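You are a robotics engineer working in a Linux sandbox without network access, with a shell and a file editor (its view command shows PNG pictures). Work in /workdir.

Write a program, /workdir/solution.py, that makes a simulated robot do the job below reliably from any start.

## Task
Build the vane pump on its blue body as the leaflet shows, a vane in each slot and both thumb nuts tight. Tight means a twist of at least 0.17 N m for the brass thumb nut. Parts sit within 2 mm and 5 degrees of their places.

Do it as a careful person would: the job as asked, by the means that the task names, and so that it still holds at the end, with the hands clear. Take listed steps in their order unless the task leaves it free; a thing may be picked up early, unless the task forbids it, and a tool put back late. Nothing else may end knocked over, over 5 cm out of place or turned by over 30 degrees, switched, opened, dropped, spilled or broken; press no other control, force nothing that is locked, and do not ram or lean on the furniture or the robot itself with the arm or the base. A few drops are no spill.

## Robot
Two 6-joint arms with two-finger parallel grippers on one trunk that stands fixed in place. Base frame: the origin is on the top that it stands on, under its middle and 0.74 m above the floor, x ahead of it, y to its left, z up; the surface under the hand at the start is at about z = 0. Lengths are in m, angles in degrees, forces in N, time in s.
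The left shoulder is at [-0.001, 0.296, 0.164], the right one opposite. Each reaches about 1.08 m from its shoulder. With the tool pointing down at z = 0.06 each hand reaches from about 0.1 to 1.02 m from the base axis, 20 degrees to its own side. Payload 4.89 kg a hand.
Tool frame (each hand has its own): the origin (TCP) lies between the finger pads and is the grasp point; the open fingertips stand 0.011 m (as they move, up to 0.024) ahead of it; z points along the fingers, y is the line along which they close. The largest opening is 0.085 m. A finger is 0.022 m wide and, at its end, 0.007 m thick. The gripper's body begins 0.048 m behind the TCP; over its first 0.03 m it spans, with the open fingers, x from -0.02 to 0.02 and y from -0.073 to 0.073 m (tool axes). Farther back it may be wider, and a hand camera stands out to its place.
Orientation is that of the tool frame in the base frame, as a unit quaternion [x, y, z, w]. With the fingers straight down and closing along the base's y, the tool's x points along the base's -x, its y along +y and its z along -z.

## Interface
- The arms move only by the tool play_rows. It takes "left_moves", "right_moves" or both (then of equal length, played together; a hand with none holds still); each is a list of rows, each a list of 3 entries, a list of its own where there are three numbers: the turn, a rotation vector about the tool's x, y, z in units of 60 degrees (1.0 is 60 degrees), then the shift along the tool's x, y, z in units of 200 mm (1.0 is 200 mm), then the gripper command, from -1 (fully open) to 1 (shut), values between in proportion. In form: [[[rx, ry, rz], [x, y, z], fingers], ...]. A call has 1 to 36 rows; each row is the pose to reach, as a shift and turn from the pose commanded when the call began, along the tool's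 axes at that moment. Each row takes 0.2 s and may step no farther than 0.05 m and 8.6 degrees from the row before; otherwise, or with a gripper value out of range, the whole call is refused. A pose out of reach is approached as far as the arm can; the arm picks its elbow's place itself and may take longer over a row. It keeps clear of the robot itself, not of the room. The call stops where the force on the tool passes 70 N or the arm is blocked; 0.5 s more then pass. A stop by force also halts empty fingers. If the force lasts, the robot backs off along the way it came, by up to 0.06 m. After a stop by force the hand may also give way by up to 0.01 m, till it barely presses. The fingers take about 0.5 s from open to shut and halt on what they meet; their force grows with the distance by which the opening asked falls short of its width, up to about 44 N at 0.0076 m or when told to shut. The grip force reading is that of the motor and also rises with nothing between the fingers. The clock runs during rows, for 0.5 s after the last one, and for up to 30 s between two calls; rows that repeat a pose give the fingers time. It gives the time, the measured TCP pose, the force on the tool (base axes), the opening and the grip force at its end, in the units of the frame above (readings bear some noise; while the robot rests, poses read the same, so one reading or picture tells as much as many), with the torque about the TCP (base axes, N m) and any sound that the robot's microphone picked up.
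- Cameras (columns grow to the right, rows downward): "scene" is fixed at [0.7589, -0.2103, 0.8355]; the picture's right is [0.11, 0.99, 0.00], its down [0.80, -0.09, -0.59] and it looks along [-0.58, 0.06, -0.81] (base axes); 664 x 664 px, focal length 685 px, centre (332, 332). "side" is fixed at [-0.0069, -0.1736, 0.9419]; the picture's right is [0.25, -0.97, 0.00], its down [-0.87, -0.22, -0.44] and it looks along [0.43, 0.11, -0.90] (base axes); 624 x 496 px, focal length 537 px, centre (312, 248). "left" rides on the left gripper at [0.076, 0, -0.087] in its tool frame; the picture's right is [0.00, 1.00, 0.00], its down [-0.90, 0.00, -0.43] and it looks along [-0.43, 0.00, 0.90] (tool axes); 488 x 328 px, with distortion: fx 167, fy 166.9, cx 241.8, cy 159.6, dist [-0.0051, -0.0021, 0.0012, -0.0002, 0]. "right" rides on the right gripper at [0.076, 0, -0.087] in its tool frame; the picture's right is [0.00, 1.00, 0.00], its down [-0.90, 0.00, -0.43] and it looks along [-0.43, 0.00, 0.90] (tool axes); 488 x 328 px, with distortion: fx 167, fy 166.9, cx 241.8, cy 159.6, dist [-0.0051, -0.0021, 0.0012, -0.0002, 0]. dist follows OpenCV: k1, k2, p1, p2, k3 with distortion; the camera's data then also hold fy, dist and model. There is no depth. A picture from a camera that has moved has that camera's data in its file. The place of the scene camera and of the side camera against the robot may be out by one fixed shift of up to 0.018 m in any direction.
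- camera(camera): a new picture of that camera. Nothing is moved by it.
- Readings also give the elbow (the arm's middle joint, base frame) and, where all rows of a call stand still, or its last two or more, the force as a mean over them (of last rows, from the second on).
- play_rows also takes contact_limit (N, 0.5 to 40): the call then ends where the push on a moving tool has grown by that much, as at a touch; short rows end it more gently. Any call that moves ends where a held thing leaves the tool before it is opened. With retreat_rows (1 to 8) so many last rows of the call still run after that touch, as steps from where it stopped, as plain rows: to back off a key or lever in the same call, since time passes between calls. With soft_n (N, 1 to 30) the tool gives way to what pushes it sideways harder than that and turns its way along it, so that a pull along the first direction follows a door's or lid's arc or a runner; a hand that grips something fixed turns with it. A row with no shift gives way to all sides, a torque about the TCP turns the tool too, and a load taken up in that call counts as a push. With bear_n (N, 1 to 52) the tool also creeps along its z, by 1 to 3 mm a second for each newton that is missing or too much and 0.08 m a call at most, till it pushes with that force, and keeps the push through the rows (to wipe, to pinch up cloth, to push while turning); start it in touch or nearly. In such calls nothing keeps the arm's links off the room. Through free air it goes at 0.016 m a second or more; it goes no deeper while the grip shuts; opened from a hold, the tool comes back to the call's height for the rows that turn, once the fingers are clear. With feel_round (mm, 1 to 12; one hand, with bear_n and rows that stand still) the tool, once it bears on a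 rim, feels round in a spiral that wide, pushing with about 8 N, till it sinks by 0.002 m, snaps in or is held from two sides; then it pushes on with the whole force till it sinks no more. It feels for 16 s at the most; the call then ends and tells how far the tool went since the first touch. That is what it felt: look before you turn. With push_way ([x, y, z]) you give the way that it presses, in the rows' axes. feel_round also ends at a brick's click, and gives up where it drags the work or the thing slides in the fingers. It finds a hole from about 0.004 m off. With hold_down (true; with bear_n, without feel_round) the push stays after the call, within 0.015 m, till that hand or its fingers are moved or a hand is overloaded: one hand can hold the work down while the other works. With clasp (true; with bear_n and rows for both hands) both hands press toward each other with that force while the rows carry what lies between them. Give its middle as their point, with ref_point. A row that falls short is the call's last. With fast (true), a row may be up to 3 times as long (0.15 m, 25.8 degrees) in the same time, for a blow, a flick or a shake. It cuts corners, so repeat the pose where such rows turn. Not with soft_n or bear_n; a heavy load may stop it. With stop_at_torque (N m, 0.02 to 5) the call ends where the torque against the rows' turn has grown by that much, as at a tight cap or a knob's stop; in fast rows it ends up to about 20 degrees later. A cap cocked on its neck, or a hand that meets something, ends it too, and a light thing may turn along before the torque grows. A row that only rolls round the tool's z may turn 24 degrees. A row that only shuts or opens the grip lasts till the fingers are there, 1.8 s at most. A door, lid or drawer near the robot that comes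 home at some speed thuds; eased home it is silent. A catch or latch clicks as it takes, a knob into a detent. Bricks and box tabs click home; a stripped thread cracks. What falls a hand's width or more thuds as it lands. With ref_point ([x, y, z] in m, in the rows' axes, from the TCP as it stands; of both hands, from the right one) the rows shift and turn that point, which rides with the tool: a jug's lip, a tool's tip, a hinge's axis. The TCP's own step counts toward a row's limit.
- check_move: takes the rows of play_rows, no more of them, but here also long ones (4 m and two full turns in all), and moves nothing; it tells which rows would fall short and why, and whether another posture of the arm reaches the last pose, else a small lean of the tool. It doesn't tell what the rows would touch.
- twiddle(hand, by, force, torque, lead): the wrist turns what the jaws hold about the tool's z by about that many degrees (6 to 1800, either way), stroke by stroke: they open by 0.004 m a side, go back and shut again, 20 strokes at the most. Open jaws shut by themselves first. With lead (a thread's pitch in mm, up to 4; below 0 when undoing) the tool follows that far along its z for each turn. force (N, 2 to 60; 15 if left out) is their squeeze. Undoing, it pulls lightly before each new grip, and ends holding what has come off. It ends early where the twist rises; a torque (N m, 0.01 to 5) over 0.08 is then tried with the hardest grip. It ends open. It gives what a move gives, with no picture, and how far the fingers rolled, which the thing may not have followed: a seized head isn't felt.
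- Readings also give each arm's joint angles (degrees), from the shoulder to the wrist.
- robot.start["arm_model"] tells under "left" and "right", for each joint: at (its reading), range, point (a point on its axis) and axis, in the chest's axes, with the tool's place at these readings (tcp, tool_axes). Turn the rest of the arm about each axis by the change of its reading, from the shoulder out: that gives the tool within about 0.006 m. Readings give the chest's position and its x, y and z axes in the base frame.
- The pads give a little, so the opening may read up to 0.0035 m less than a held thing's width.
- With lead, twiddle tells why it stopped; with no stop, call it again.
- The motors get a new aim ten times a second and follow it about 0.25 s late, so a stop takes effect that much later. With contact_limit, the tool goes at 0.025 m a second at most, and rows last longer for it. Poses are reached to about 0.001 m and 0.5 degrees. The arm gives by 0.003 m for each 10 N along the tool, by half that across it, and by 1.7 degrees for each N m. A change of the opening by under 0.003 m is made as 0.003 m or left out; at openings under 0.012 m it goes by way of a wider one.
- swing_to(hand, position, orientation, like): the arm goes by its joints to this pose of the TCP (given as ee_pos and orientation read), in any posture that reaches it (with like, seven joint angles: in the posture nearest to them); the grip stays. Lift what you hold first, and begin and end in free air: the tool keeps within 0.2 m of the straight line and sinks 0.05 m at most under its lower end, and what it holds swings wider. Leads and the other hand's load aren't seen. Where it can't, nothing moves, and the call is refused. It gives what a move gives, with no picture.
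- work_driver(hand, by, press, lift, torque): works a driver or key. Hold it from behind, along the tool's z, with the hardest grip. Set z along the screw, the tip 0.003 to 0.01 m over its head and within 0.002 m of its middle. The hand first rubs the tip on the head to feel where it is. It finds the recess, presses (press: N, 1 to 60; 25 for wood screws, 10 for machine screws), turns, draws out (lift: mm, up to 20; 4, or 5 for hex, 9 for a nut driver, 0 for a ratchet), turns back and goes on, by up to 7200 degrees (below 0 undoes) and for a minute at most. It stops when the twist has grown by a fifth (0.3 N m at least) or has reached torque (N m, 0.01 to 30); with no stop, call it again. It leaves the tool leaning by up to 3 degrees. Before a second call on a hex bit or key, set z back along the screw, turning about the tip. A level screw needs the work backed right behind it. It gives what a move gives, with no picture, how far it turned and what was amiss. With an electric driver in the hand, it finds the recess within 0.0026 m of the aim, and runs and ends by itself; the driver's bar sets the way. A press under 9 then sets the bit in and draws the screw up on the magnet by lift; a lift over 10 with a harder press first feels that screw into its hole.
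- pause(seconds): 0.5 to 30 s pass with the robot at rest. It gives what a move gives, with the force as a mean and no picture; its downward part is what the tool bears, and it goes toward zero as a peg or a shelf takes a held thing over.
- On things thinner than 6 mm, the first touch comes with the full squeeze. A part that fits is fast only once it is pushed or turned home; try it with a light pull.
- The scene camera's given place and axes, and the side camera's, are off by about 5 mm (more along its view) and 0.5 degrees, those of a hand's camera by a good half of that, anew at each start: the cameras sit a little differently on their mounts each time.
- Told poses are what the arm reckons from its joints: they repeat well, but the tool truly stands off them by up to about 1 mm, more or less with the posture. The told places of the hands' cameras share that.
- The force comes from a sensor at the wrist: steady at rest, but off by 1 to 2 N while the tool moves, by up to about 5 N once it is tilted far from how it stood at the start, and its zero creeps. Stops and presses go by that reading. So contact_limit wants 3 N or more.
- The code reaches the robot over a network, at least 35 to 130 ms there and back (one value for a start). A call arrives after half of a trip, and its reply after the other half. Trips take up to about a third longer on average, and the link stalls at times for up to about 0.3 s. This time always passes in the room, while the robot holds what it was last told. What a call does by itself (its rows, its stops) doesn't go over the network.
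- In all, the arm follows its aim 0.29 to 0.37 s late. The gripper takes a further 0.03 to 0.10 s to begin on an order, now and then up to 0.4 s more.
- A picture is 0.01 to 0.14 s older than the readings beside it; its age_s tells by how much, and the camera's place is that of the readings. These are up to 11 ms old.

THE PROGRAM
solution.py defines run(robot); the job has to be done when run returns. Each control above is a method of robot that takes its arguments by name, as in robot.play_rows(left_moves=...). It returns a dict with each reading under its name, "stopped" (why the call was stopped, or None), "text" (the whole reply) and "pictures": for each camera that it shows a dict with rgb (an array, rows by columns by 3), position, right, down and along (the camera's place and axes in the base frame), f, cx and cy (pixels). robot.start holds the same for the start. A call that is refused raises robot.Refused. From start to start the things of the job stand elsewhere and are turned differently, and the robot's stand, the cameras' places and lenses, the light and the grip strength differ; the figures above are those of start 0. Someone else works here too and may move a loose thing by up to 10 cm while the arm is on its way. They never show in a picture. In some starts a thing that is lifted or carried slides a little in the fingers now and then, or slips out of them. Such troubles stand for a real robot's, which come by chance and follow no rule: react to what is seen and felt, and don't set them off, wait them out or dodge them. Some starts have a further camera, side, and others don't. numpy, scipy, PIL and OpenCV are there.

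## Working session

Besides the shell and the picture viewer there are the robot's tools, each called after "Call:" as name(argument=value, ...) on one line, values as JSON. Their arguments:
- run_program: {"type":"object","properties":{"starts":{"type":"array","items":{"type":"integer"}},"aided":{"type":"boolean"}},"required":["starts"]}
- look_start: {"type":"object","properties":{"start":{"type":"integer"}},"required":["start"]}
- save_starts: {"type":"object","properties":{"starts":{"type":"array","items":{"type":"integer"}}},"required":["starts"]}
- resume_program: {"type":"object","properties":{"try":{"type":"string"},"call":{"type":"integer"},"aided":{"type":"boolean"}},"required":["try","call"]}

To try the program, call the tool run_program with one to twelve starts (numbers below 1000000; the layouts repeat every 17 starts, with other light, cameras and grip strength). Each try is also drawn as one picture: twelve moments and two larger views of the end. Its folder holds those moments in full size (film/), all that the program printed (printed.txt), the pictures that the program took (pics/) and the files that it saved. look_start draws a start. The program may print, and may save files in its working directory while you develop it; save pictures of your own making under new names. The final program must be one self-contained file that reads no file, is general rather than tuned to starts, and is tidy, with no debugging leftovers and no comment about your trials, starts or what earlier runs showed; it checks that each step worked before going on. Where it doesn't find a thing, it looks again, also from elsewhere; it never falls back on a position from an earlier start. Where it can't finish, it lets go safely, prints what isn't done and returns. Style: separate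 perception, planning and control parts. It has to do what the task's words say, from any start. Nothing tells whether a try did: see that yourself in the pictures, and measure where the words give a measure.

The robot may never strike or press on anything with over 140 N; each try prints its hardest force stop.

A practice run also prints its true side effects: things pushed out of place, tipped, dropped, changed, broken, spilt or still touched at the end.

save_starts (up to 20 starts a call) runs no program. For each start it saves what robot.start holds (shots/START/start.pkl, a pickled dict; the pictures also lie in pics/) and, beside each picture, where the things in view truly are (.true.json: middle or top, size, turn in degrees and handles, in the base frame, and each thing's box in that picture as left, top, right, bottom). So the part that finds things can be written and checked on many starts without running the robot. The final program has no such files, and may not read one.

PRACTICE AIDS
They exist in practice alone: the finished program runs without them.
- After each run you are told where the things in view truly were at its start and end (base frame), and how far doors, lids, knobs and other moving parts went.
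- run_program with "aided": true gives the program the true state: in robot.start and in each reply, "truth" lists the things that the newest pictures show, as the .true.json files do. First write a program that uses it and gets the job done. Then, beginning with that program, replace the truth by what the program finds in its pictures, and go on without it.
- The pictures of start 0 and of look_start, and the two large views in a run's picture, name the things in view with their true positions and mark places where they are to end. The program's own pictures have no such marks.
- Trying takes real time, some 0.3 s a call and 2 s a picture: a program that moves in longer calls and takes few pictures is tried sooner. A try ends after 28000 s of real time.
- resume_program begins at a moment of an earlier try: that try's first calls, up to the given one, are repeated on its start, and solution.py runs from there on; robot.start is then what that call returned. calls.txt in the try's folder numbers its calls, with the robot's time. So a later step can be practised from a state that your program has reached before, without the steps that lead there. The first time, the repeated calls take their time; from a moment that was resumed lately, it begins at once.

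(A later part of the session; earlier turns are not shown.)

```bash
cd /workdir/dev && cat p2_vision.py
```

```text
# ====================================================================================== PERCEPTION

def twisted(frame, step):
    """The frame shifted and turned along its own axes by a step of three shifts (mm) and three turns (rad)."""
    change = np.eye(4)
    change[:3, :3] = Rotation.from_rotvec(step[3:]).as_matrix()
    change[:3, 3] = step[:3]
    return frame @ change


class Mount:
    """Where a hand's camera sits on the tool: as told, and as calibration has corrected it."""

    TOLD = pose(76.35, 0, -86.6) @ pose(pitch=-25.5) @ pose(yaw=90)
    SPREAD = np.r_[[3.0] * 3, np.radians([0.35] * 3)]

    def __init__(self):
        self.reset()

    def reset(self):
        self.error = np.zeros(6)
        self.calibrated = False


class View:
    """One picture with its camera."""

    def __init__(self, picture, mount=None, opening=None):
        self.told = np.eye(4)
        u, _, vt = np.linalg.svd(np.c_[picture["right"], picture["down"], picture["along"]])
        self.told[:3, :3] = u @ vt
        self.told[:3, 3] = np.array(picture["position"]) * 1000
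        self.focal = np.array([picture["f"], picture.get("fy", picture["f"])])
        self.centre = np.array([picture["cx"], picture["cy"]])
        self.distortion = np.array(picture.get("dist", np.zeros(5)), float)
        self.mount, self.opening = mount or Mount(), opening
        self.tool = self.told @ inverse(Mount.TOLD)
        self.rgb = picture["rgb"]
        self.image = cv2.GaussianBlur(self.rgb.astype(np.float32), (0, 0), 0.6)
        slopes = np.linalg.norm(self.image[:, 1:] - self.image[:, :-1], axis=-1)
        self.grain = max(1.5, float(np.median(slopes)))
        self._free = {}

    @property
    def camera(self):
        return twisted(self.told, self.mount.error)

    @property
    def eye(self):
        return place_of(self.camera)

    def pixels(self, local):
        x, y = (local[..., k] / np.maximum(local[..., 2], 1.0) for k in (0, 1))
        k1, k2, p1, p2, k3 = self.distortion
        r2 = np.minimum(x * x + y * y, 5.0)
        radial = 1 + r2 * (k1 + r2 * (k2 + r2 * k3))
        return self.centre + self.focal * np.stack([x * radial + 2 * p1 * x * y + p2 * (r2 + 2 * x * x),
                                                    y * radial + p1 * (r2 + 2 * y * y) + 2 * p2 * x * y], -1)

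    def project(self, points):
        return self.pixels(transform(inverse(self.camera), points))

    @property
    def middle(self):
        """The spot on the bench in the middle of what the camera sees past the fingers."""
        ray = self.camera[:3, :3] @ [0, -0.3, 1]
        return (self.eye - ray * self.eye[2] / min(ray[2], -0.5))[:2]

    def free(self):
        """The mask of the pixels that show the room and not the picture's border or the hand itself."""
        known = self.mount.calibrated
        if known not in self._free:
            covered = np.zeros(self.rgb.shape[:2], np.uint8)
            if self.opening is not None:
                for hull in gripper_hulls(self.opening):
                    corners = self.project(transform(self.tool, hull)).astype(np.float32)
                    cv2.fillConvexPoly(covered, np.round(cv2.convexHull(corners)).astype(np.int32), 1)
            covered[[0, -1]] = covered[:, [0, -1]] = 1
            self._free[known] = cv2.dilate(covered, np.ones((3, 3), np.uint8), iterations=2 if known else 7) == 0
        return self._free[known]

    def without(self, things):
        """The same view, blind to the edges of these (solid, pose) pairs."""
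        free, rows = self.free().astype(np.uint8), visible_edges(things, ORIGIN, self, faint=True)
        for one, other in zip(*(np.round(self.project(rows[:, :3] + side * rows[:, 3:6])).astype(int).tolist()
                                for side in (-1.8, 1.8))):
            cv2.line(free, one, other, 0, 2)
        view = copy.copy(self)
        view._free = {self.mount.calibrated: free > 0}
        return view

    def shows(self, uv):
        height, width = self.rgb.shape[:2]
        column, row = (np.clip(np.round(uv[..., k]), 0, size - 1).astype(int) for k, size in enumerate((width, height)))
        return self.free()[row, column]

    def colours(self, uv, interpolation=cv2.INTER_LINEAR):
        uv = np.asarray(uv, np.float32)
        return cv2.remap(self.image, uv[..., 0], uv[..., 1], interpolation, borderMode=cv2.BORDER_REPLICATE)

    def tones(self, uv):
        """Rows of warmth and lightness for these spots, against those of the wood that fills most of the picture."""
        spots, whole = (np.c_[(rgb[:, 0] - rgb[:, 2]) / (rgb.sum(1) + 15), rgb.sum(1)]
                        for rgb in (self.colours(uv[None])[0], self.image[self.free()][::20]))
        warmth, lightness = np.percentile(whole, 65, axis=0)
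        return (spots - [warmth, 0]) / [1, lightness]

    def nearest_edges(self, uv, normals, reach):
        """Along each normal, the offset and the strength of the clearest edge within reach (pixels)."""
        offsets = np.arange(-reach - 1, reach + 1.01, 0.25)
        line = uv[:, None] + offsets[:, None] * normals[:, None]
        beside = 0.7 * left_of(normals)[:, None]
        one, other = (self.colours(line + side * beside, cv2.INTER_CUBIC) for side in (1, -1))
        profile, offsets = (one + other) / 2, offsets[2:-2]
        slope = np.linalg.norm(profile[:, 4:] - profile[:, :-4], axis=-1)
        askew = np.linalg.norm(one - other, axis=-1)[:, 2:-2] / 1.4
        peaks = (slope[:, 1:-1] >= slope[:, :-2]) & (slope[:, 1:-1] >= slope[:, 2:]) & (slope > 1.5 * askew)[:, 1:-1]
        merit = np.sqrt(slope[:, 1:-1]) * peaks * np.exp(-0.5 * (offsets[1:-1] / reach) ** 2)
        rows, best = np.arange(len(uv)), merit.argmax(1) + 1
        before, at, after = (slope[rows, best + k] for k in (-1, 0, 1))
        fine = np.clip(0.5 * (before - after) / np.minimum(before - 2 * at + after, -1e-6), -1, 1)
        return offsets[best] + 0.25 * fine, at * peaks[rows, best - 1]


@dataclass
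class Fit:
    """A pose with the share of the model's edges that the pictures bear out, and how many were in sight."""
    pose: np.ndarray
    score: float
    seen: float


def visible_edges(pieces, frame, view, others=(), faint=False):
    """The edges of a group of (solid, pose in the frame) that a view shows, as rows in that frame."""
    eye = transform(inverse(frame), view.eye)
    blockers = list(pieces) + [(solid, inverse(frame) @ place) for solid, place in others]
    found = []
    for index, (solid, place) in enumerate(pieces):
        rows = solid.look(frame @ place).edges(transform(inverse(place), eye), faint)
        rows[:, :3], rows[:, 3:6] = transform(place, rows[:, :3]), rows[:, 3:6] @ place[:3, :3].T
        rows = rows[view.shows(view.project(transform(frame, rows[:, :3])))]
        for other, (blocker, at) in enumerate(blockers):
            if other != index and len(rows):
                back, margin = inverse(at), -0.15 if other < len(pieces) else 1.0
                rows = rows[~blocker.hides(transform(back, rows[:, :3]), transform(back, eye), margin)]
        found.append(rows)
    return np.vstack(found)


def match_edges(rows, frame, view, reach):
    """For each edge point: its distance from the picture's edge, its weight, and that distance's
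    change with the frame's own six motions and with those of the camera."""
    relative = inverse(view.camera) @ frame
    local = transform(relative, rows[:, :3])
    uv = view.pixels(local)
    along = view.pixels(local + 0.1 * rows[:, 3:6] @ relative[:3, :3].T) - uv
    stretch = np.maximum(np.linalg.norm(along, axis=1), 1e-9)
    normals = left_of(along) / stretch[:, None]
    offset, strength = view.nearest_edges(uv, normals, reach)
    scaled = normals * view.focal / local[:, 2:]
    gradient = np.c_[scaled, -(scaled * local[:, :2]).sum(1) / local[:, 2]]
    own = gradient @ relative[:3, :3]
    weight = rows[:, 6] * np.minimum(1, stretch * 10 * local[:, 2] / view.focal[0])
    clarity = np.clip((strength / view.grain - 1.5) / 5, 0, 1)
    return (offset, weight, clarity, np.c_[own, np.cross(rows[:, :3], own)], -np.c_[gradient, np.cross(local, gradient)])


FLAT = (10.0, 10.0, 0, 0, 0, 10.0)
ROUND = (10.0, 10.0, 0, 0, 0, 0)
GUIDED = (10.0, 10.0, 0, 0, 0, 2.0)
TUMBLED = (10.0, 10.0, 5.0, 15.0, 15.0, 10.0)
WIDE, NARROW = (4, 3, 2, 1.5, 1.2, 1.2), (2, 1.5, 1.2, 1.2)


def fit_pose(pieces, frame, views, spread=FLAT, others=(), reaches=WIDE, calibrate=False):
    """Moves the frame until the model's edges lie on those of the pictures.

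    spread tells how far the frame may be off along and about its own axes; 0 holds that motion fixed.
    With calibrate, the mount of the views' camera is fitted along with it.
    """
    mount = views[0].mount
    sigma = np.r_[spread[:3], np.radians(spread[3:]), Mount.SPREAD * calibrate]
    free = sigma > 0
    moved = np.zeros(6)
    for count, reach in enumerate(reaches + (1.2,)):
        if count % 3 == 0:
            edges = [(visible_edges(pieces, frame, view, others), view) for view in views]
        matches = [match_edges(rows, frame, view, reach) for rows, view in edges if len(rows)]
        if not matches:
            return Fit(frame, 0.0, 0.0)
        offset, weight, clarity, by_frame, by_camera = (np.concatenate(part) for part in zip(*matches))
        if count == len(reaches):
            break
        jacobian = np.c_[by_frame, by_camera][:, free]
        stiffness, away, step = 1 / sigma[free] ** 2, np.r_[moved, mount.error][free], np.zeros(free.sum())
        for _ in range(4):
            trust = weight * clarity / (1 + ((offset - jacobian @ step) / max(0.35, reach / 3)) ** 2)
            step = np.linalg.solve((jacobian.T * trust) @ jacobian + np.diag(stiffness),
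                                   (jacobian.T * trust) @ offset - stiffness * away)
        full = np.zeros(12)
        full[free] = step
        frame, moved, mount.error = twisted(frame, full[:6]), moved + full[:6], mount.error + full[6:]
    agreement = np.minimum(1, 2.5 * clarity) * np.exp(-0.5 * (offset / 0.6) ** 2)
    return Fit(frame, float(weight @ agreement / weight.sum()), float(weight.sum()))


def direction_field(view, xs, ys, height):
    """The picture laid out on a level plane, as edge directions (doubled angles), and the mask of what is seen."""
    grid = np.stack([*np.meshgrid(xs, ys), np.full((len(ys), len(xs)), height)], -1)
    uv = view.project(grid)
    seen = view.shows(uv)
    flat = view.colours(uv)
    gradient = cv2.Sobel(flat, cv2.CV_32F, 1, 0) / 8 + 1j * cv2.Sobel(flat, cv2.CV_32F, 0, 1) / 8
    density = np.maximum(*(np.linalg.norm(np.gradient(uv, axis=k), axis=-1) for k in (0, 1)))
    floor = (3.0 * view.grain * np.minimum(density, 1.5)) ** 2
    return (gradient ** 2).sum(-1) / ((abs(gradient) ** 2).sum(-1) + floor) * seen, seen


def rims_from_above(pieces):
    """The level edges of a group of solids on the bench, seen from high above."""
    rows = []
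    for solid, place in pieces:
        own = solid.look(place).edges(transform(inverse(place), [0, 0, 3000.0]))
        rows.append(np.c_[transform(place, own[:, :3]), own[:, 3:6] @ place[:3, :3].T, own[:, 6]])
    rows = np.vstack(rows)
    return rows[(abs(rows[:, 5]) < 0.5) & (rows[:, 2] > 1.0)]


def merit_maps(pieces, views, centre, half):
    """For a group of solids on the bench within a square: the grid's xs and ys, and a function of the group's yaw
    that tells for each cell how well the directions of its edges match those in the pictures."""
    rows = rims_from_above(pieces)
    radius = np.linalg.norm(rows[:, :2], axis=1).max()
    cell = float(np.clip(1.1 * views[0].eye[2] / views[0].focal[0], 0.9, 2.0))
    size = fft.next_fast_len(int(2 * (half + radius) / cell))
    xs, ys = (centre[k] + (np.arange(size) - size // 2) * cell for k in (0, 1))
    inside = np.outer(abs(ys - centre[1]) <= half, abs(xs - centre[0]) <= half)
    levels = np.round(rows[:, 2] / 4)
    spectra = {}
    for level in np.unique(levels):
        fields, seen = zip(*(direction_field(view, xs, ys, rows[levels == level, 2].mean()) for view in views))
        directions = np.sum(fields, 0) / np.maximum(np.sum(seen, 0), len(views) / 2)
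        blurred = cv2.GaussianBlur(np.dstack([directions.real, directions.imag]).astype(np.float32), (0, 0), 0.7)
        spectra[level] = fft.fft2(blurred[..., 0] + 1j * blurred[..., 1])

    def merits(yaw):
        turn = np.exp(1j * np.radians(yaw))
        spots = (rows[:, 0] + 1j * rows[:, 1]) * turn / cell
        normals = 1j * (rows[:, 3] + 1j * rows[:, 4]) * turn
        total = 0
        for level, spectrum in spectra.items():
            template, own = np.zeros((size, size), np.complex64), levels == level
            np.add.at(template, (np.round(spots.imag[own]).astype(int), np.round(spots.real[own]).astype(int)),
                      (normals ** 2 * rows[:, 6])[own])
            total = total + spectrum * np.conj(fft.fft2(template))
        return np.where(inside, fft.ifft2(total).real / rows[:, 6].sum(), -1.0)

    return xs, ys, merits


def search_poses(pieces, views, centre, half, yaws, count, sectors=1):
    """For each sector of the yaws, a list of the likeliest poses within a square, each with its merit."""
    xs, ys, merits = merit_maps(pieces, views, centre, half)
    spacing = max(8.0, np.linalg.norm(rims_from_above(pieces)[:, :2], axis=1).max() / 3)
    lists = []
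    for sector in np.array_split(yaws, sectors):
        best, best_yaw = np.full((len(ys), len(xs)), -1.0), np.zeros((len(ys), len(xs)))
        for yaw in sector:
            merit = merits(yaw)
            best_yaw[merit > best], best = yaw, np.maximum(best, merit)
        lists.append([])
        for _ in range(count):
            row, column = np.unravel_index(best.argmax(), best.shape)
            lists[-1].append((float(best[row, column]), pose(xs[column], ys[row], 0, best_yaw[row, column])))
            best[np.hypot(xs - xs[column], (ys - ys[row])[:, None]) < spacing] = -1
    return lists


def search_yaws(pieces, period):
    reach = max(np.linalg.norm(transform(place, solid.points)[:, :2], axis=1).max() for solid, place in pieces)
    return np.arange(0, period, np.clip(300 / reach, 4, 12)) if period else [0]


def covers(solid, place, spot):
    """Whether a solid takes up this spot on the bench."""
    local = transform(inverse(place), [place_of(spot) + [0, 0, 3]])
    return min(solid.distance(local)[0], length(local[0, :2]) - 5) < 3


def find_poses(pieces, views, period, spread=FLAT, others=(), count=3):
    """Fits of a group of solids that looks the same after a turn by period, the best first and no two alike."""
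    yaws = search_yaws(pieces, period)
    outline = rims_from_above(pieces)[:, 6].sum()
    guesses = [(merit, guess, view) for view in views
               for merit, guess in search_poses(pieces, [view], view.middle, 0.9 * view.eye[2], yaws, count)[0]
               if not any(covers(solid, place, guess) for solid, place in others)]
    fits = []
    for _, guess, view in sorted(guesses, key=lambda found: -found[0])[:6 * count]:
        fit = fit_pose(pieces, guess, [view], spread, others)
        fits.append(Fit(fit.pose, fit.score * min(1.0, fit.seen / (0.8 * outline)), fit.seen))
    fits.sort(key=lambda fit: -fit.score)
    return [fit for n, fit in enumerate(fits)
            if all(length(place_of(fit.pose) - place_of(better.pose)) > 18 for better in fits[:n])]


def fit_part(solid, place, views, spread, others, reaches=WIDE):
    """Fits one part in any attitude; spread holds for level axes through its middle."""
    frame = pose(*transform(place, solid.middle))
    fit = fit_pose([(solid, inverse(frame) @ place)], frame, views, spread, others, reaches)
    return Fit(fit.pose @ inverse(frame) @ place, fit.score, fit.seen)


def gap_to(solid, place, others):
    """How far a part stays from the other things; below zero, how deep it lies inside them."""
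    points = transform(place, np.vstack([solid.points, solid.core[::7]]))
    return min((other.distance(transform(inverse(at), points)).min() for other, at in others if apart(at, place) < 250),
               default=np.inf)


def gap_below(solid, place, others):
    """How far a part floats above the bench and the other things."""
    return min(transform(place, solid.points)[:, 2].min(), gap_to(solid, place, others))


def colours_on(solid, place, views, others):
    """Rows of warmth and lightness from all that the pictures show of a part's upper side."""
    tones = [np.zeros((0, 2))]
    for view in views:
        points = transform(place, solid.look(place).upper_side(place))
        points = points[view.shows(view.project(points))]
        for other, at in others:
            if len(points):
                points = points[~other.hides(transform(inverse(at), points), transform(inverse(at), view.eye), 0)]
        if len(points):
            tones.append(view.tones(view.project(points)))
    return np.vstack(tones)


def colour_share(solid, place, views, others):
    """How much of a part's upper side has its colour: brass is yellower than wood, and all else is greyer."""
    warmth, lightness = colours_on(solid, place, views, others).T
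    matches = warmth > 0.05 if solid is NUT else warmth < -0.05
    if solid in (VANE, RING):
        matches &= lightness < 0.85
    elif solid.look(place) is not solid:
        matches &= lightness > 0.85
    return float(matches.mean()) if len(matches) else 0.0


def stands_out(solid, place, views, others):
    """How clearly the colour changes beyond both ends of a part that lies, as it doesn't along an edge or a seam."""
    if abs(place[2, 2]) > 0.8:
        return 1.0
    own, *beyond = (colours_on(solid, place @ pose(z=end * solid.height), views, others) for end in (0, -1, 1))
    changes = [length((np.median(tones, 0) - np.median(own, 0)) / [0.08, 0.3]) if len(tones) and len(own) else 0.8
               for tones in beyond]
    return float(np.minimum(changes, 1.0).mean())


def evidence(solid, place, views, others, blinded=None):
    """How well the pictures bear out a part at this pose, by its edges and its colour.

    With views that are blinded to the other things, edges that those explain count for nothing.
    """
    whole = fit_pose([(solid, ORIGIN)], place, views, FLAT, others, ())
    own = fit_pose([(solid, ORIGIN)], place, blinded, FLAT, others, ()) if blinded else whole
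    edges = own.score * min(1.0, own.seen / max(0.7 * whole.seen, 15 * len(views)))
    share = colour_share(solid, place, views, others)
    colour = min(1.0, 1.3 * share ** 2 if solid is NUT else 0.2 + 1.3 * share)
    return Fit(place, edges * colour * stands_out(solid, place, views, others), whole.seen)


def resting_fits(solid, attitudes, views, areas, others, is_plausible=lambda place: True, guesses=()):
    """Fits of a part that may lie anyhow, the best first: within areas, each a centre, a half width and a height,
    or near one of the guessed poses."""
    blinded = [view.without(others) for view in views]

    def judged(places, penalty=0.0):
        fits = [evidence(solid, place, views, others, blinded) for place in places]
        return sorted((Fit(fit.pose, fit.score - penalty, fit.seen) for fit in fits), key=lambda fit: -fit.score)

    def may_be(place):
        return (is_plausible(place) and abs(gap_below(solid, place, others)) < 8
                and colour_share(solid, place, views, others) > (0.6 if solid is NUT else 0.2))

    found = []
    for (turn, period), (centre, half, level) in itertools.product(attitudes, areas):
        pieces = [(solid, shifted(solid.resting(turn), z=level))]
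        sectors = max(1, period // 90)
        for frames in search_poses(pieces, blinded, centre, half, search_yaws(pieces, period), 14, sectors):
            found += itertools.islice(filter(may_be, (frame @ pieces[0][1] for _, frame in frames)), 2 + 2 // sectors)
    fits = judged(fit_part(solid, place, views, FLAT, others).pose for place in found)
    leaning = [fit.pose for fit in fits[:6] + judged(guesses)[:3]]
    for _ in range(2):
        leaning = [fit_part(solid, place, views, TUMBLED, others).pose for place in leaning]
    fits = [fit for fit in fits + judged(leaning, 0.05) if abs(gap_below(solid, fit.pose, others)) < 2.0]
    return sorted(fits, key=lambda fit: -fit.score)
```

```bash
cd /workdir/dev && cat p3_control.py
```

```text
# ====================================================================================== CONTROL

DOWN = pose(pitch=180)
FULL_OPENING = 85.0
WRIST_OFFSET, WRIST_LENGTH, WRIST_LINK, WRIST_RADIUS, LOWEST_WRIST = 133.3, 242.0, 99.7, 55.0, 156.0
LEAFLET_FOOT, LEAFLET_SLOPE, MAST_RADIUS = 445.0, 0.5, 65.0
PARKED_HEADING, SWING_RADIUS, SWING_HEIGHT = 160.0, 470.0, 420.0
ROWS_PER_MOVE = 21
PUSH_STEP, SAG_PER_NEWTON, GIVE_PER_NEWTON = 1.5, 0.06, 0.15


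class Trouble(Exception):
    """A move didn't go as planned."""


def tool_pose(x, y, z, yaw):
    """The fingers straight down, with the camera looking along yaw."""
    return pose(x, y, z, yaw) @ DOWN


def tool_yaw(tool):
    return float(np.degrees(np.arctan2(-tool[0, 1], tool[1, 1])))


def lean_of(tool):
    return 180 - tilt_of(tool)


def keeps_off_leaflet(points):
    """Whether these points stay before the nearest place that the leaflet's sloping stand may have."""
    return (points[:, 0] - LEAFLET_SLOPE * points[:, 2]).max() < LEAFLET_FOOT


class Hand:
    """One arm with its gripper and camera. Its poses are in the frame in which its camera's places are told.

    tool is where the hand stands and aim is where it was sent; the two differ a little at every stop.
    """

    def __init__(self, robot, side):
        self.robot, self.side = robot, side
        self.base = np.array(robot.start["arm_model"][side]["point"][0][:2]) * 1000
        self.outward = 1 if side == "left" else -1
        self.mount = Mount()
        self.asked_opening = FULL_OPENING
        self.offsets = []
        self.parked = False
        self.note(robot.start)
        self.aim = self.look().tool

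    def note(self, reply):
        self.reply, self.view = reply, None
        self.told = np.eye(4)
        self.told[:3, :3] = Rotation.from_quat(reply[self.side + "_orientation"]).as_matrix()
        self.told[:3, 3] = np.array(reply[self.side + "_ee_pos"]) * 1000
        self.opening = reply[self.side + "_opening"] * 1000
        self.force = np.array(reply[self.side + "_wrist_force"])
        self.moment = np.array(reply[self.side + "_moment"])
        return reply["stopped"] if "stopped" in reply else None

    @property
    def tool(self):
        return self.view.tool if self.view else shifted(self.told, *np.mean(self.offsets, 0))

    def look(self):
        self.view = View(self.robot.camera(camera=self.side)["pictures"][self.side], self.mount, self.opening)
        self.offsets = self.offsets[-7:] + [place_of(self.view.tool) - place_of(self.told)]
        return self.view

    def follow(self, sent):
        """Keeps the aim where the hand was sent, unless the hand has ended somewhere else."""
        miss, turn = place_of(self.tool) - place_of(sent), turn_of(self.tool @ inverse(sent))
        across, down = (0.25 if length(part) < 1.3 else 1.0 for part in (miss[:2], miss[2]))
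        self.aim = shifted(sent, *(miss * [across, across, down]))
        if length(turn) > 0.9:
            self.aim[:3, :3] = self.tool[:3, :3]

    def unturned(self, tool, point):
        """The pose that puts a point of the hand where tool would, sparing the wrist a turn that is too small to make."""
        if length(turn_of(tool @ inverse(self.tool))) > 1.0:
            return tool
        return shifted(self.aim, *(transform(tool, point) - self.tool[:3, :3] @ point - place_of(self.aim)))

    def wrist(self, tool):
        """Where the wrist is at this pose, seen from the arm's base."""
        return transform(tool, [0, 0, -WRIST_LENGTH])[:2] - self.base

    def heading(self, tool):
        """Where the arm points at this pose."""
        away = self.wrist(tool)
        aside = np.arcsin(min(1.0, WRIST_OFFSET / max(length(away), 1.0)))
        return float(np.degrees(np.arctan2(away[1], away[0]) + self.outward * aside))

    def twist(self, tool):
        """About how far the last joint is from its middle at this pose."""
        return wrapped(tool_yaw(tool) - self.heading(tool))

    def upright(self, x, y, z):
        """The fingers straight down at this place, with the last joint in its middle."""
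        return tool_pose(x, y, z, self.heading(tool_pose(x, y, z, 0)))

    def between(self, start, end, step, turn_step):
        """Poses from start to end: round the arm's base where it's in the way, turning as the last joint allows."""
        swing = self.twist(end) - self.twist(start) + self.heading(end) - self.heading(start)
        rest = turn_of(inverse(start) @ pose(yaw=-swing) @ end)
        first, last = (complex(*(frame[:2, 3] - self.base)) for frame in (start, end))
        shares = np.linspace(0, 1, 41)
        track = first + shares * (last - first)
        if abs(track).min() < min(abs(first), abs(last), 320) - 5:
            track = (np.interp(shares, (0, 1), np.abs([first, last]))
                     * np.exp(1j * np.interp(shares, (0, 1), np.angle([first, last]))))
        rise = end[2, 3] - start[2, 3]
        span = np.hypot(abs(np.diff(track)).max() * 40, rise)
        count = int(max(1, np.ceil(span / step), np.ceil((abs(swing) + length(rest)) / turn_step)))
        poses = []
        for share in np.arange(1, count + 1) / count:
            frame = twisted(pose(yaw=share * swing) @ start, np.r_[0, 0, 0, np.radians(rest * share)])
            spot = np.interp(share, shares, track)
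            frame[:3, 3] = self.base[0] + spot.real, self.base[1] + spot.imag, start[2, 3] + share * rise
            poses.append(frame)
        return poses

    def way(self, stations, step, turn_step):
        starts = [self.aim] + list(stations)
        return [frame for start, end in zip(starts, stations) for frame in self.between(start, end, step, turn_step)]

    def rows(self, poses):
        back, turn, rows = inverse(self.aim), np.zeros(3), []
        fingers = float(np.clip(1 - 2 * self.asked_opening / FULL_OPENING, -1, 1))
        for frame in poses:
            short = turn_of(back @ frame)
            ways_round = [short + laps * 360 * short / max(length(short), 1e-9) for laps in (0, -1, 1)]
            turn = ways_round[int(np.argmin([length(other - turn) for other in ways_round]))]
            rows.append([(turn / 60).round(7).tolist(), (place_of(back @ frame) / 200).round(7).tolist(), fingers])
        return {self.side + "_moves": rows}

    def keeps_off_room(self, tool):
        """Whether a leaning hand and its wrist stay off the bench, the leaflet's stand and the mast on the trunk."""
        if lean_of(tool) < 18:
            return True
        wrist = transform(tool, [0, 0, -WRIST_LENGTH])
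        outward = tool[:2, 2] @ polar(1.0, self.heading(tool))
        sinking = WRIST_LINK * max(outward, 0.0) / np.hypot(outward, tool[2, 2])
        points = np.vstack([transform(tool, gripper_shape(40)[0]), wrist + [WRIST_RADIUS, 0, 0]])
        return (wrist[2] - sinking > LOWEST_WRIST and transform(tool, CAMERA_HOUSING)[:, 2].min() > 15
                and length(wrist[:2]) > MAST_RADIUS + WRIST_RADIUS and keeps_off_leaflet(points)
                and np.linalg.norm(points[:, :2], axis=1).min() > MAST_RADIUS)

    def may_reach(self, tool):
        """A quick look at whether a pose lies within the arm's ring and the last joint's range, and before the mast."""
        behind_mast = tool[0, 3] < MAST_RADIUS and abs(tool[1, 3]) < 220
        return (225 < length(self.wrist(tool)) < 915 and abs(self.twist(tool)) < 168
                and not behind_mast and self.keeps_off_room(tool))

    def reaches(self, *stations):
        """Whether the arm can go through these poses without meeting the robot or a joint's end."""
        if not (all(map(self.may_reach, stations)) and all(map(self.keeps_off_room, self.way(stations, 60, 20)))):
            return False
        try:
            reply = self.robot.check_move(**self.rows(self.way(stations, 150, 60)))
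        except self.robot.Refused:
            return False
        return "fall short" not in reply["text"]

    def play(self, poses, **options):
        """Plays one call; returns why it stopped early, or None."""
        try:
            stopped = self.note(self.robot.play_rows(**self.rows(poses), **options))
        except self.robot.Refused as refusal:
            raise Trouble(f"a move of the {self.side} arm was refused: {refusal}") from refusal
        self.follow(poses[-1])
        if stopped and "left the tool" in stopped:
            raise Trouble("the part slipped from the fingers")
        return stopped

    def settle(self):
        self.play([self.aim] * 5)

    def move(self, *stations, step=40.0):
        """Goes through free air by way of these poses."""
        poses = self.way(stations, step, 7.5)
        poses.append(poses[-1])
        for first in range(0, len(poses), ROWS_PER_MOVE):
            if first and length(place_of(self.aim) - place_of(poses[first])) > 48:
                raise Trouble(f"the {self.side} arm fell behind on its way")
            stopped = self.play(poses[first:first + ROWS_PER_MOVE])
            if stopped:
                raise Trouble(f"the {self.side} arm was {stopped}")
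        if length(place_of(self.tool) - place_of(stations[-1])) > 15:
            raise Trouble(f"the {self.side} arm fell short of its aim")

    def travel(self, target, height):
        """Goes up to the height, across, and down to the target."""
        self.move(at_height(self.aim, max(height, self.aim[2, 3])), at_height(target, max(height, target[2, 3])), target)

    def rise(self, by, step=15.0):
        if by > 0.5:
            self.move(shifted(self.aim, z=by), step=step)

    def rise_to(self, height, step=30.0):
        self.rise(height - self.aim[2, 3], step)

    def feel(self, *stations, limit=5.0, step=4.0):
        """Goes slowly by way of these poses; returns whether a touch ended the way."""
        poses = self.way(stations, step, 4.0)
        poses.append(poses[-1])
        return any(self.play(poses[first:first + 36], contact_limit=limit) for first in range(0, len(poses), 36))

    def push(self, target, force):
        """Goes straight down to the target, or till the push reaches this force, and then eases off.

        A loaded arm creeps outward, so each step steers against that. Returns how far the hand stayed above the target.
        """
        origin, rest, trim = self.aim, self.force, np.zeros(2)
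        outward = polar(SAG_PER_NEWTON, self.heading(origin))
        for count in range(1, 40):
            load, miss = self.force - rest, place_of(self.tool) - place_of(target)
            if miss[2] < PUSH_STEP / 3 or load[2] >= force:
                break
            trim -= 0.5 * (miss[:2] - GIVE_PER_NEWTON * load[:2])
            sent = shifted(origin, *(trim - outward * max(load[2], 0)), -PUSH_STEP * count)
            if self.play([sent] * 2):
                break
            self.aim = sent
            say(self, f"      push {count} miss {(place_of(self.tool) - place_of(target)).round(2)}")  # DEV
        left = self.tool[2, 3] - target[2, 3]
        self.play([shifted(origin, *(trim / 2), self.tool[2, 3] - origin[2, 3])] * 3)
        return left

    def bear(self, force, seconds=2.0, **options):
        """Lets the arm push down by itself with this force, then eases off without lifting."""
        downward = (-self.aim[2, :3]).round(5).tolist()
        self.play([self.aim] * round(seconds / 0.2), bear_n=force, push_way=downward, **options)
        say(self, f"    bearing {force}")  # DEV
        self.play([self.aim] * 6, bear_n=1, push_way=downward)

    def set_opening(self, width):
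        if min(width, FULL_OPENING) != self.asked_opening:
            self.asked_opening = min(width, FULL_OPENING)
            self.play([self.aim])

    def screw(self, angle, pitch, torque):
        """Turns what stands between the fingers clockwise; returns why that ended early, or None."""
        stopped = self.note(self.robot.twiddle(hand=self.side, by=angle, lead=pitch, torque=torque))
        self.asked_opening = self.opening
        self.follow(self.aim)
        return stopped

    def swung(self, heading):
        """The pose high up with the arm pointing this far to its own side."""
        yaw = heading * self.outward
        spot = self.base + polar(SWING_RADIUS, yaw) + polar(WRIST_OFFSET, yaw - 90 * self.outward)
        return tool_pose(*spot, SWING_HEIGHT, yaw)

    def park(self):
        """Swings the arm back, so that its shoulder leaves room for the other hand."""
        if not self.parked:
            heading = max(0.0, self.heading(self.aim) * self.outward)
            self.move(at_height(self.aim, max(self.aim[2, 3], 190)), self.swung(heading), self.swung(PARKED_HEADING))
            self.parked = True

    def unpark(self):
        if self.parked:
            self.parked = False
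            self.move(self.swung(0))
```

```bash
cd /workdir/dev && cat p4_planning.py
```

```text
# ====================================================================================== PLANNING

CLEAR_HEIGHT = 116.0
LOOK_HEIGHT, TRAVEL_HEIGHT, SURVEY_HEIGHT = 140.0, 150.0, 200.0
FRONT_LIMIT = 400.0
ALL_ROUND = tuple(range(0, 360, 30))
UPRIGHT, ON_SIDE, ON_FACE, UPSIDE_DOWN = ORIGIN, pose(pitch=90), pose(roll=90), pose(pitch=180)


@dataclass(frozen=True, eq=False)
class Kind:
    """How a sort of part is gripped and seated.

    The fingertips come down to grip_height, at one of the grip_yaws; room is what the open fingers add to the width,
    and drop how far above its seat it may be let go. It looks the same after a turn by symmetry (0 if round).
    For a part that has fallen: the attitudes in which it comes to rest, each with such a turn, and the holds
    (heights, width and yaws, none if round) at which the pads can meet it.
    """
    name: str
    solid: Solid
    width: float
    grip_height: float
    symmetry: int
    spread: tuple
    attitudes: tuple
    holds: tuple
    grip_yaws: tuple = ALL_ROUND
    two_ended: bool = False
    room: float = 16.0
    drop: int = 0

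    @property
    def thin(self):
        return self.width < 15

    def grasp(self, yaw, lean):
        """The tool's pose in the part's frame."""
        return pose(z=self.grip_height, yaw=yaw, pitch=lean) @ pose(z=fingertips(self.width)) @ DOWN

    def opening(self, width):
        return min(width + self.room, FULL_OPENING)

    def righted(self, place):
        """The same pose, told with the upper end up where the ends are alike."""
        return self.solid.flipped(place) if self.two_ended and tilt_of(place) > 90 else place


RING_YAWS = (155, 335, 72.5, 252.5, 145, 325, 165, 345)
DOWELS = Kind("dowel", DOWEL, 7.8, 34.0, 0, ROUND, ((UPRIGHT, 0), (ON_SIDE, 180)),
              (((24, 32, 16, 40, 8), 7.8, ()),), two_ended=True)
SHAFTS = Kind("shaft", SHAFT, 12.0, 76.0, 60, GUIDED, ((UPRIGHT, 60), (UPSIDE_DOWN, 60), (ON_SIDE, 360)),
              (((45,), 16.5, ()), ((74, 86), 12.0, ()), ((16,), 13.8, ())))
RINGS = Kind("cam ring", RING, 80.0, 12.0, 360, FLAT, ((UPRIGHT, 360),), (((20,), 80.0, RING_YAWS),), RING_YAWS)
ROTORS = Kind("rotor", ROTOR, 53.4, 18.0, 60, FLAT, ((UPRIGHT, 60), (ON_SIDE, 180)),
              (((20, 6), 53.4, ()),), ALL_ROUND[1::2], two_ended=True, drop=16)
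VANES = Kind("vane", VANE, 4.9, 16.0, 180, GUIDED, ((UPRIGHT, 180), (ON_FACE, 180), (ON_SIDE, 180)),
             (((19, 7, 22, 4, 13), 4.9, (0, 180)), ((19, 7, 22, 4, 13), 14.8, (90, 270))), (0, 180),
             two_ended=True, room=12.0, drop=19)
COVERS = Kind("cover", COVER, 27.5, 13.0, 360, FLAT, ((UPRIGHT, 360),), (((21,), 27.5, ()),), room=20.0)
NUTS = Kind("thumb nut", NUT, 21.4, 9.0, 0, ROUND, ((UPRIGHT, 0), (UPSIDE_DOWN, 0), (ON_SIDE, 360)),
            (((17, 12), 21.4, ()),))
HOLDER_SLOTS = {DOWELS: HOLDER_DOWELS, SHAFTS: [HOLDER_SHAFT], VANES: HOLDER_VANES}


@dataclass(frozen=True, eq=False)
class Step:
    """One part to fit, in the body's frame: its seat, the height at which its foot first meets the pump,
    the height from which on it is guided, and the spot on its top that tells whether it is home."""
    name: str
    kind: Kind
    seat: np.ndarray
    entry: float
    guided: float
    spot: tuple


def leaning_in(slot):
    """The poses in which a rod that has dropped back into its hole may stay leaning."""
    return [slot @ pose(z=5, yaw=bearing, pitch=11) @ pose(z=-4, yaw=-bearing) for bearing in range(0, 360, 15)]


def leaflet_steps():
    steps = [Step(f"dowel {n + 1}", DOWELS, pose(*hole, DOWEL_FOOT), BODY_TOP, BODY_TOP - 1.4, (0, 0, 48))
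             for n, hole in enumerate(DOWEL_HOLES)]
    steps += [Step("shaft", SHAFTS, pose(z=SHAFT_FOOT), BODY_TOP, BODY_TOP - 15, (0, 0, 96)),
              Step("cam ring", RINGS, pose(z=BODY_TOP), STUD_TOP, BODY_TOP + 4, (*polar(35, 252), 26)),
              Step("rotor", ROTORS, pose(z=BODY_TOP), SHAFT_FOOT + 96, RING_TOP - 6, (*polar(28, 90), 26))]
    steps += [Step(f"vane {n + 1}", VANES, pose(*polar(VANE_CIRCLE, 60 * n), BODY_TOP, 60 * n), RING_TOP, RING_TOP - 5,
                   (7, 0, 26)) for n in range(6)]
    steps += [Step("cover", COVERS, pose(z=RING_TOP), SHAFT_FOOT + 96, RING_TOP + 3, (*polar(30, 252), 9))]
    steps += [Step(f"thumb nut {n + 1}", NUTS, pose(*stud, COVER_TOP), STUD_TOP, STUD_TOP - 1.5, (0, 0, 21))
              for n, stud in enumerate(STUDS)]
    return steps


@dataclass
class Plan:
    """How a hand moves a part: the tool's pose in the part's frame, the width between the pads,
    the part's pose at the end, and the height above that at which the hand lets go."""
    hand: Hand
    kind: Kind
    grasp: np.ndarray
    width: float
    goal: np.ndarray
    drop: float = 0.0

    @property
    def opening(self):
        return self.kind.opening(self.width)

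    @property
    def held(self):
        """The part's pose while the hand holds it."""
        return self.hand.tool @ inverse(self.grasp)

    @property
    def carrying_height(self):
        """The tool's height at which the part passes over everything, however the hand is turned on the way."""
        points = transform(inverse(self.grasp), self.kind.solid.points)
        below = np.linalg.norm(points, axis=1).max() if lean_of(self.grasp) > 18 else points[:, 2].max()
        return max(TRAVEL_HEIGHT, CLEAR_HEIGHT + below)


def clearance(tool, opening, obstacles):
    """About how far the gripper stays from the bench and from these (solid, pose) pairs."""
    corners, hulls = gripper_shape(round(opening))
    corners = transform(tool, corners)
    gap = corners[:, 2].min()
    for solid, place in obstacles:
        if gap > 0 and apart(place, tool) < solid.radius + 200:
            points = transform(inverse(tool) @ place, solid.points)
            gap = min(gap, solid.distance(transform(inverse(place), corners)).min(),
                      *((points @ planes[:, :3].T + planes[:, 3]).max(1).min() for planes in hulls))
    return float(gap)


def awkwardness(hand, tool):
    """Lower for an easy wrist, and for a hand that keeps back from what stands at the bench's far side."""
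    front = transform(tool, gripper_shape(40)[0])[:, 0].max()
    return abs(hand.twist(tool)) / 60 + max(0.0, front - FRONT_LIMIT) / 15


def cheapest_first(options):
    return [option for _, option in sorted(options, key=lambda pair: pair[0])]


# ---- from the bench to the seat

def grasps(hand, kind, place, obstacles, leans):
    """The grasps of a standing part that touch nothing known, the easiest first."""
    options, opening = [], kind.opening(kind.width)
    for yaw, lean in itertools.product(kind.grip_yaws, leans):
        grasp = kind.grasp(yaw, lean)
        if hand.may_reach(place @ grasp) and clearance(place @ grasp, opening, [(kind.solid, place)]) > 1.5:
            gap = clearance(place @ grasp, opening, obstacles)
            if gap > 1.5:
                options.append((awkwardness(hand, place @ grasp) + max(0.0, 7 - gap) + abs(lean), grasp))
    return cheapest_first(options)


def seatings(hand, kind, seat, grasp, obstacles):
    """A plan for each turn of the seat at which the hand has room to let go."""
    goals = [seat @ pose(yaw=yaw) for yaw in range(0, 360, kind.symmetry or 30)]
    for goal in sorted(goals, key=lambda goal: awkwardness(hand, goal @ grasp)):
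        for drop in range((kind.drop + 1) * hand.may_reach(goal @ grasp)):
            tool = shifted(goal, z=drop) @ grasp
            if min(clearance(tool, opening, obstacles) for opening in (kind.width, kind.opening(kind.width))) > 1.5:
                yield Plan(hand, kind, grasp, kind.width, goal, drop)
                break


def fittings(hand, kind, place, seat, obstacles, leans):
    for grasp in grasps(hand, kind, place, obstacles, leans)[:16]:
        yield from itertools.islice(seatings(hand, kind, seat, grasp, obstacles), 3)


def within_reach(plan, place):
    """Whether the arm can take the part at this pose and bring it to the plan's goal."""
    first, last = shifted(place, z=-2) @ plan.grasp, shifted(plan.goal, z=plan.drop) @ plan.grasp
    over_first, over_last = (at_height(tool, plan.carrying_height) for tool in (first, last))
    return plan.hand.reaches(over_first, first, over_first, over_last, last)


def centred(kind, grasp):
    """The grasp once the shut fingers have brought a standing part to their middle and in line with their pads."""
    grip = pose(z=kind.grip_height, yaw=180 * round(tool_yaw(grasp) / 180) if kind is VANES else tool_yaw(grasp))
    tool = inverse(grip) @ grasp
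    return grip @ pose(tool[0, 3], 0, tool[2, 3], pitch=np.degrees(np.arctan2(-tool[0, 2], -tool[2, 2]))) @ DOWN


def plan_touch(hand, spot, obstacles):
    """The tool's pose with the shut fingertips on this spot, or None."""
    options = []
    for yaw, lean in itertools.product(range(0, 360, 15), (0, 8, 16)):
        tool = pose(*spot, yaw, lean) @ pose(z=fingertips(0)) @ DOWN
        if hand.may_reach(tool):
            gap = clearance(shifted(tool, z=5 + lean / 4), 0, obstacles)
            if gap > 1.5:
                options.append((awkwardness(hand, tool) + max(0.0, 4 - gap) + lean, tool))
    return next((tool for tool in cheapest_first(options)[:40] if hand.reaches(at_height(tool, TRAVEL_HEIGHT), tool)), None)


# ---- from wherever a part lies to a free spot

PAD_POSTURES = ((0, 0), (0, 8), (0, -8), (20, 11), (-20, -11), (-35, -11), (35, 11), (55, 11), (35, -11), (-35, 11))
PAD_DEPTHS = (8.0, 5.0, 3.3, 1.7)


def holds_at(kind, place):
    """Where the pads can meet a part in this attitude: frames in the part's own with y from pad to pad, and widths."""
    up = place[2, :3]
    level = np.degrees(np.arctan2(up[1], up[0]))
    round_yaws = ALL_ROUND if abs(up[2]) > 0.94 else (level, level + 180)
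    holds = [(pose(z=z, yaw=yaw), width) for heights, width, yaws in kind.holds for z in heights
             for yaw in yaws or round_yaws]
    if kind.solid.height < 50:
        yaw = 90 * round(level / 90) if kind is VANES else level
        holds += [(pose(*kind.solid.middle, yaw, roll=roll), kind.solid.height) for roll in (90, -90)]
    return [(hold, width) for hold, width in holds if abs(up @ hold[:3, 1]) < 0.45]


def pinches(hand, kind, place, obstacles):
    """The grasps of a part in any attitude that touch nothing known, as hold, width and grasp, the surest first.

    A leaning hand takes the part with the lowest corner of its pads, so that it can turn it on the way.
    """
    options = []
    for (hold, width), (lean, across) in itertools.product(holds_at(kind, place), PAD_POSTURES):
        down = -(place @ hold)[2, :3]
        upright = hold @ pose(pitch=np.degrees(np.arctan2(down[0], down[2])))
        for depth in PAD_DEPTHS:
            grasp = upright @ pose(z=depth, pitch=lean) @ pose(across, 0, -fingertips(width))
            tool, opening = place @ grasp, kind.opening(width)
            if not hand.may_reach(tool):
                break
            if clearance(tool, opening, [(kind.solid, place)] + obstacles) > 0.4:
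                cramped = max(0.0, 3.4 - clearance(shifted(tool, z=3), opening, obstacles))
                off_middle = length(place_of(hold) - kind.solid.middle)
                cost = awkwardness(hand, tool) / 2 + 2 * cramped + off_middle / 10 + 8 / depth + abs(across) / 10
                options.append((cost, (hold, width, grasp)))
                break
    return cheapest_first(options)


def free_spots(hands, body, solid, near, obstacles):
    """Spots on the bench round the pump with room for a part, the roomiest and nearest to a place first."""
    options = []
    for x, y in itertools.product(range(160, 401, 40), range(-280, 281, 40)):
        spot = np.array([x, body[1, 3] + y])
        room = min(other.distance(transform(inverse(at), [[*spot, 3]]))[0] for other, at in obstacles)
        reaching = sum(290 < length(spot - hand.base) < 860 for hand in hands)
        if reaching and room > solid.radius + 22 and x + max(solid.radius, solid.height / 2) < LEAFLET_FOOT - 25:
            options.append((apart(spot, near) - 3 * min(room, 90) - 150 * reaching, spot))
    return cheapest_first(options)


def can_be_stood_up(hand, kind, place, obstacles):
    """Whether the hand has room to lean toward the upper end of a part that lies at this pose."""
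    bearing = np.degrees(np.arctan2(place[1, 2], place[0, 2]))
    tools = (pose(*transform(place, kind.solid.middle)[:2], 10, bearing + 180 * end, 55) @ pose(z=24) @ DOWN
             for end in range(1 + kind.two_ended))
    return any(hand.may_reach(tool) and clearance(shifted(tool, z=10), 35, obstacles) > 6 for tool in tools)


def settings_down(hand, kind, hold, width, grasp, tilt, spots, obstacles):
    """Plans that set a held part on one of the spots, with its axis this far from upright."""
    turns = [pose(pitch=pitch) @ inverse(at_height(hold, 0)) for pitch in (0, 90, 180, 270)]
    spare = 3.0 if tilt == 0 else -3.0
    for turn in turns:
        rest = kind.solid.resting(turn)
        if (abs(tilt_of(kind.righted(rest)) - tilt) < 1 and lean_of(rest @ grasp) < 58
                and clearance(shifted(rest, z=-spare) @ grasp, width, []) > 0):
            for spot in spots:
                goals = [pose(*spot, 0, yaw) @ rest for yaw in ALL_ROUND]
                goals = cheapest_first((awkwardness(hand, goal @ grasp), goal) for goal in goals
                                       if hand.may_reach(goal @ grasp))
                clear = (goal for goal in goals if (tilt != 90 or can_be_stood_up(hand, kind, goal, obstacles))
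                         and clearance(shifted(goal, z=10) @ grasp, kind.opening(width), obstacles) > 6
                         and gap_to(kind.solid, goal, obstacles) > 15)
                yield from (Plan(hand, kind, grasp, width, goal) for goal in itertools.islice(clear, 2))


def relocations(hand, kind, grips, tilt, spots, obstacles):
    for hold, width, grasp in grips:
        yield from itertools.islice(settings_down(hand, kind, hold, width, grasp, tilt, spots, obstacles), 4)


# ---- where to look from

def viewpoints(hand, spot, height, yaws, obstacles):
    """The poses within reach from which the hand's camera sees this spot on the bench, the easiest first."""
    options, leeway = [], min(60.0, 12 + height / 3)
    for yaw, off in itertools.product(yaws, (0, -leeway, leeway)):
        tool = tool_pose(*(spot + polar(50 + off, yaw)), height, yaw)
        if hand.may_reach(tool) and keeps_off_leaflet(transform(tool, gripper_shape(FULL_OPENING)[0])):
            options.append((awkwardness(hand, tool) + abs(off) / 20, tool))
    return (tool for tool in cheapest_first(options)[:8]
            if (height >= LOOK_HEIGHT or clearance(tool, FULL_OPENING, obstacles) > 12) and hand.reaches(tool))


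def calibration_poses(hand, spot):
    """Poses round a spot with the wrist turned three ways, which show where the camera sits on the tool."""
    for twist, ahead in ((-110, 0), (-110, 60), (0, 60), (0, 0), (110, 0), (110, 60)):
        yaw = hand.heading(tool_pose(*spot, 0, 0)) + twist
        away = spot + polar(ahead, yaw) - hand.base
        tool = tool_pose(*(hand.base + away * max(1.0, 260 / length(away))), LOOK_HEIGHT, yaw)
        if hand.reaches(tool):
            yield tool


def search_spots(trail, body):
    """Spots to look at for a lost part: along its trail, then all over the work area from there outward."""
    grid = [np.array([x, body[1, 3] + y]) for x in (150, 290, 430) for y in range(-450, 451, 150)]
    spots = []
    for spot in trail + sorted(grid, key=lambda spot: min(apart(spot, near) for near in trail)):
        if all(apart(spot, earlier) > 85 for earlier in spots):
            spots.append(spot)
    return spots
```

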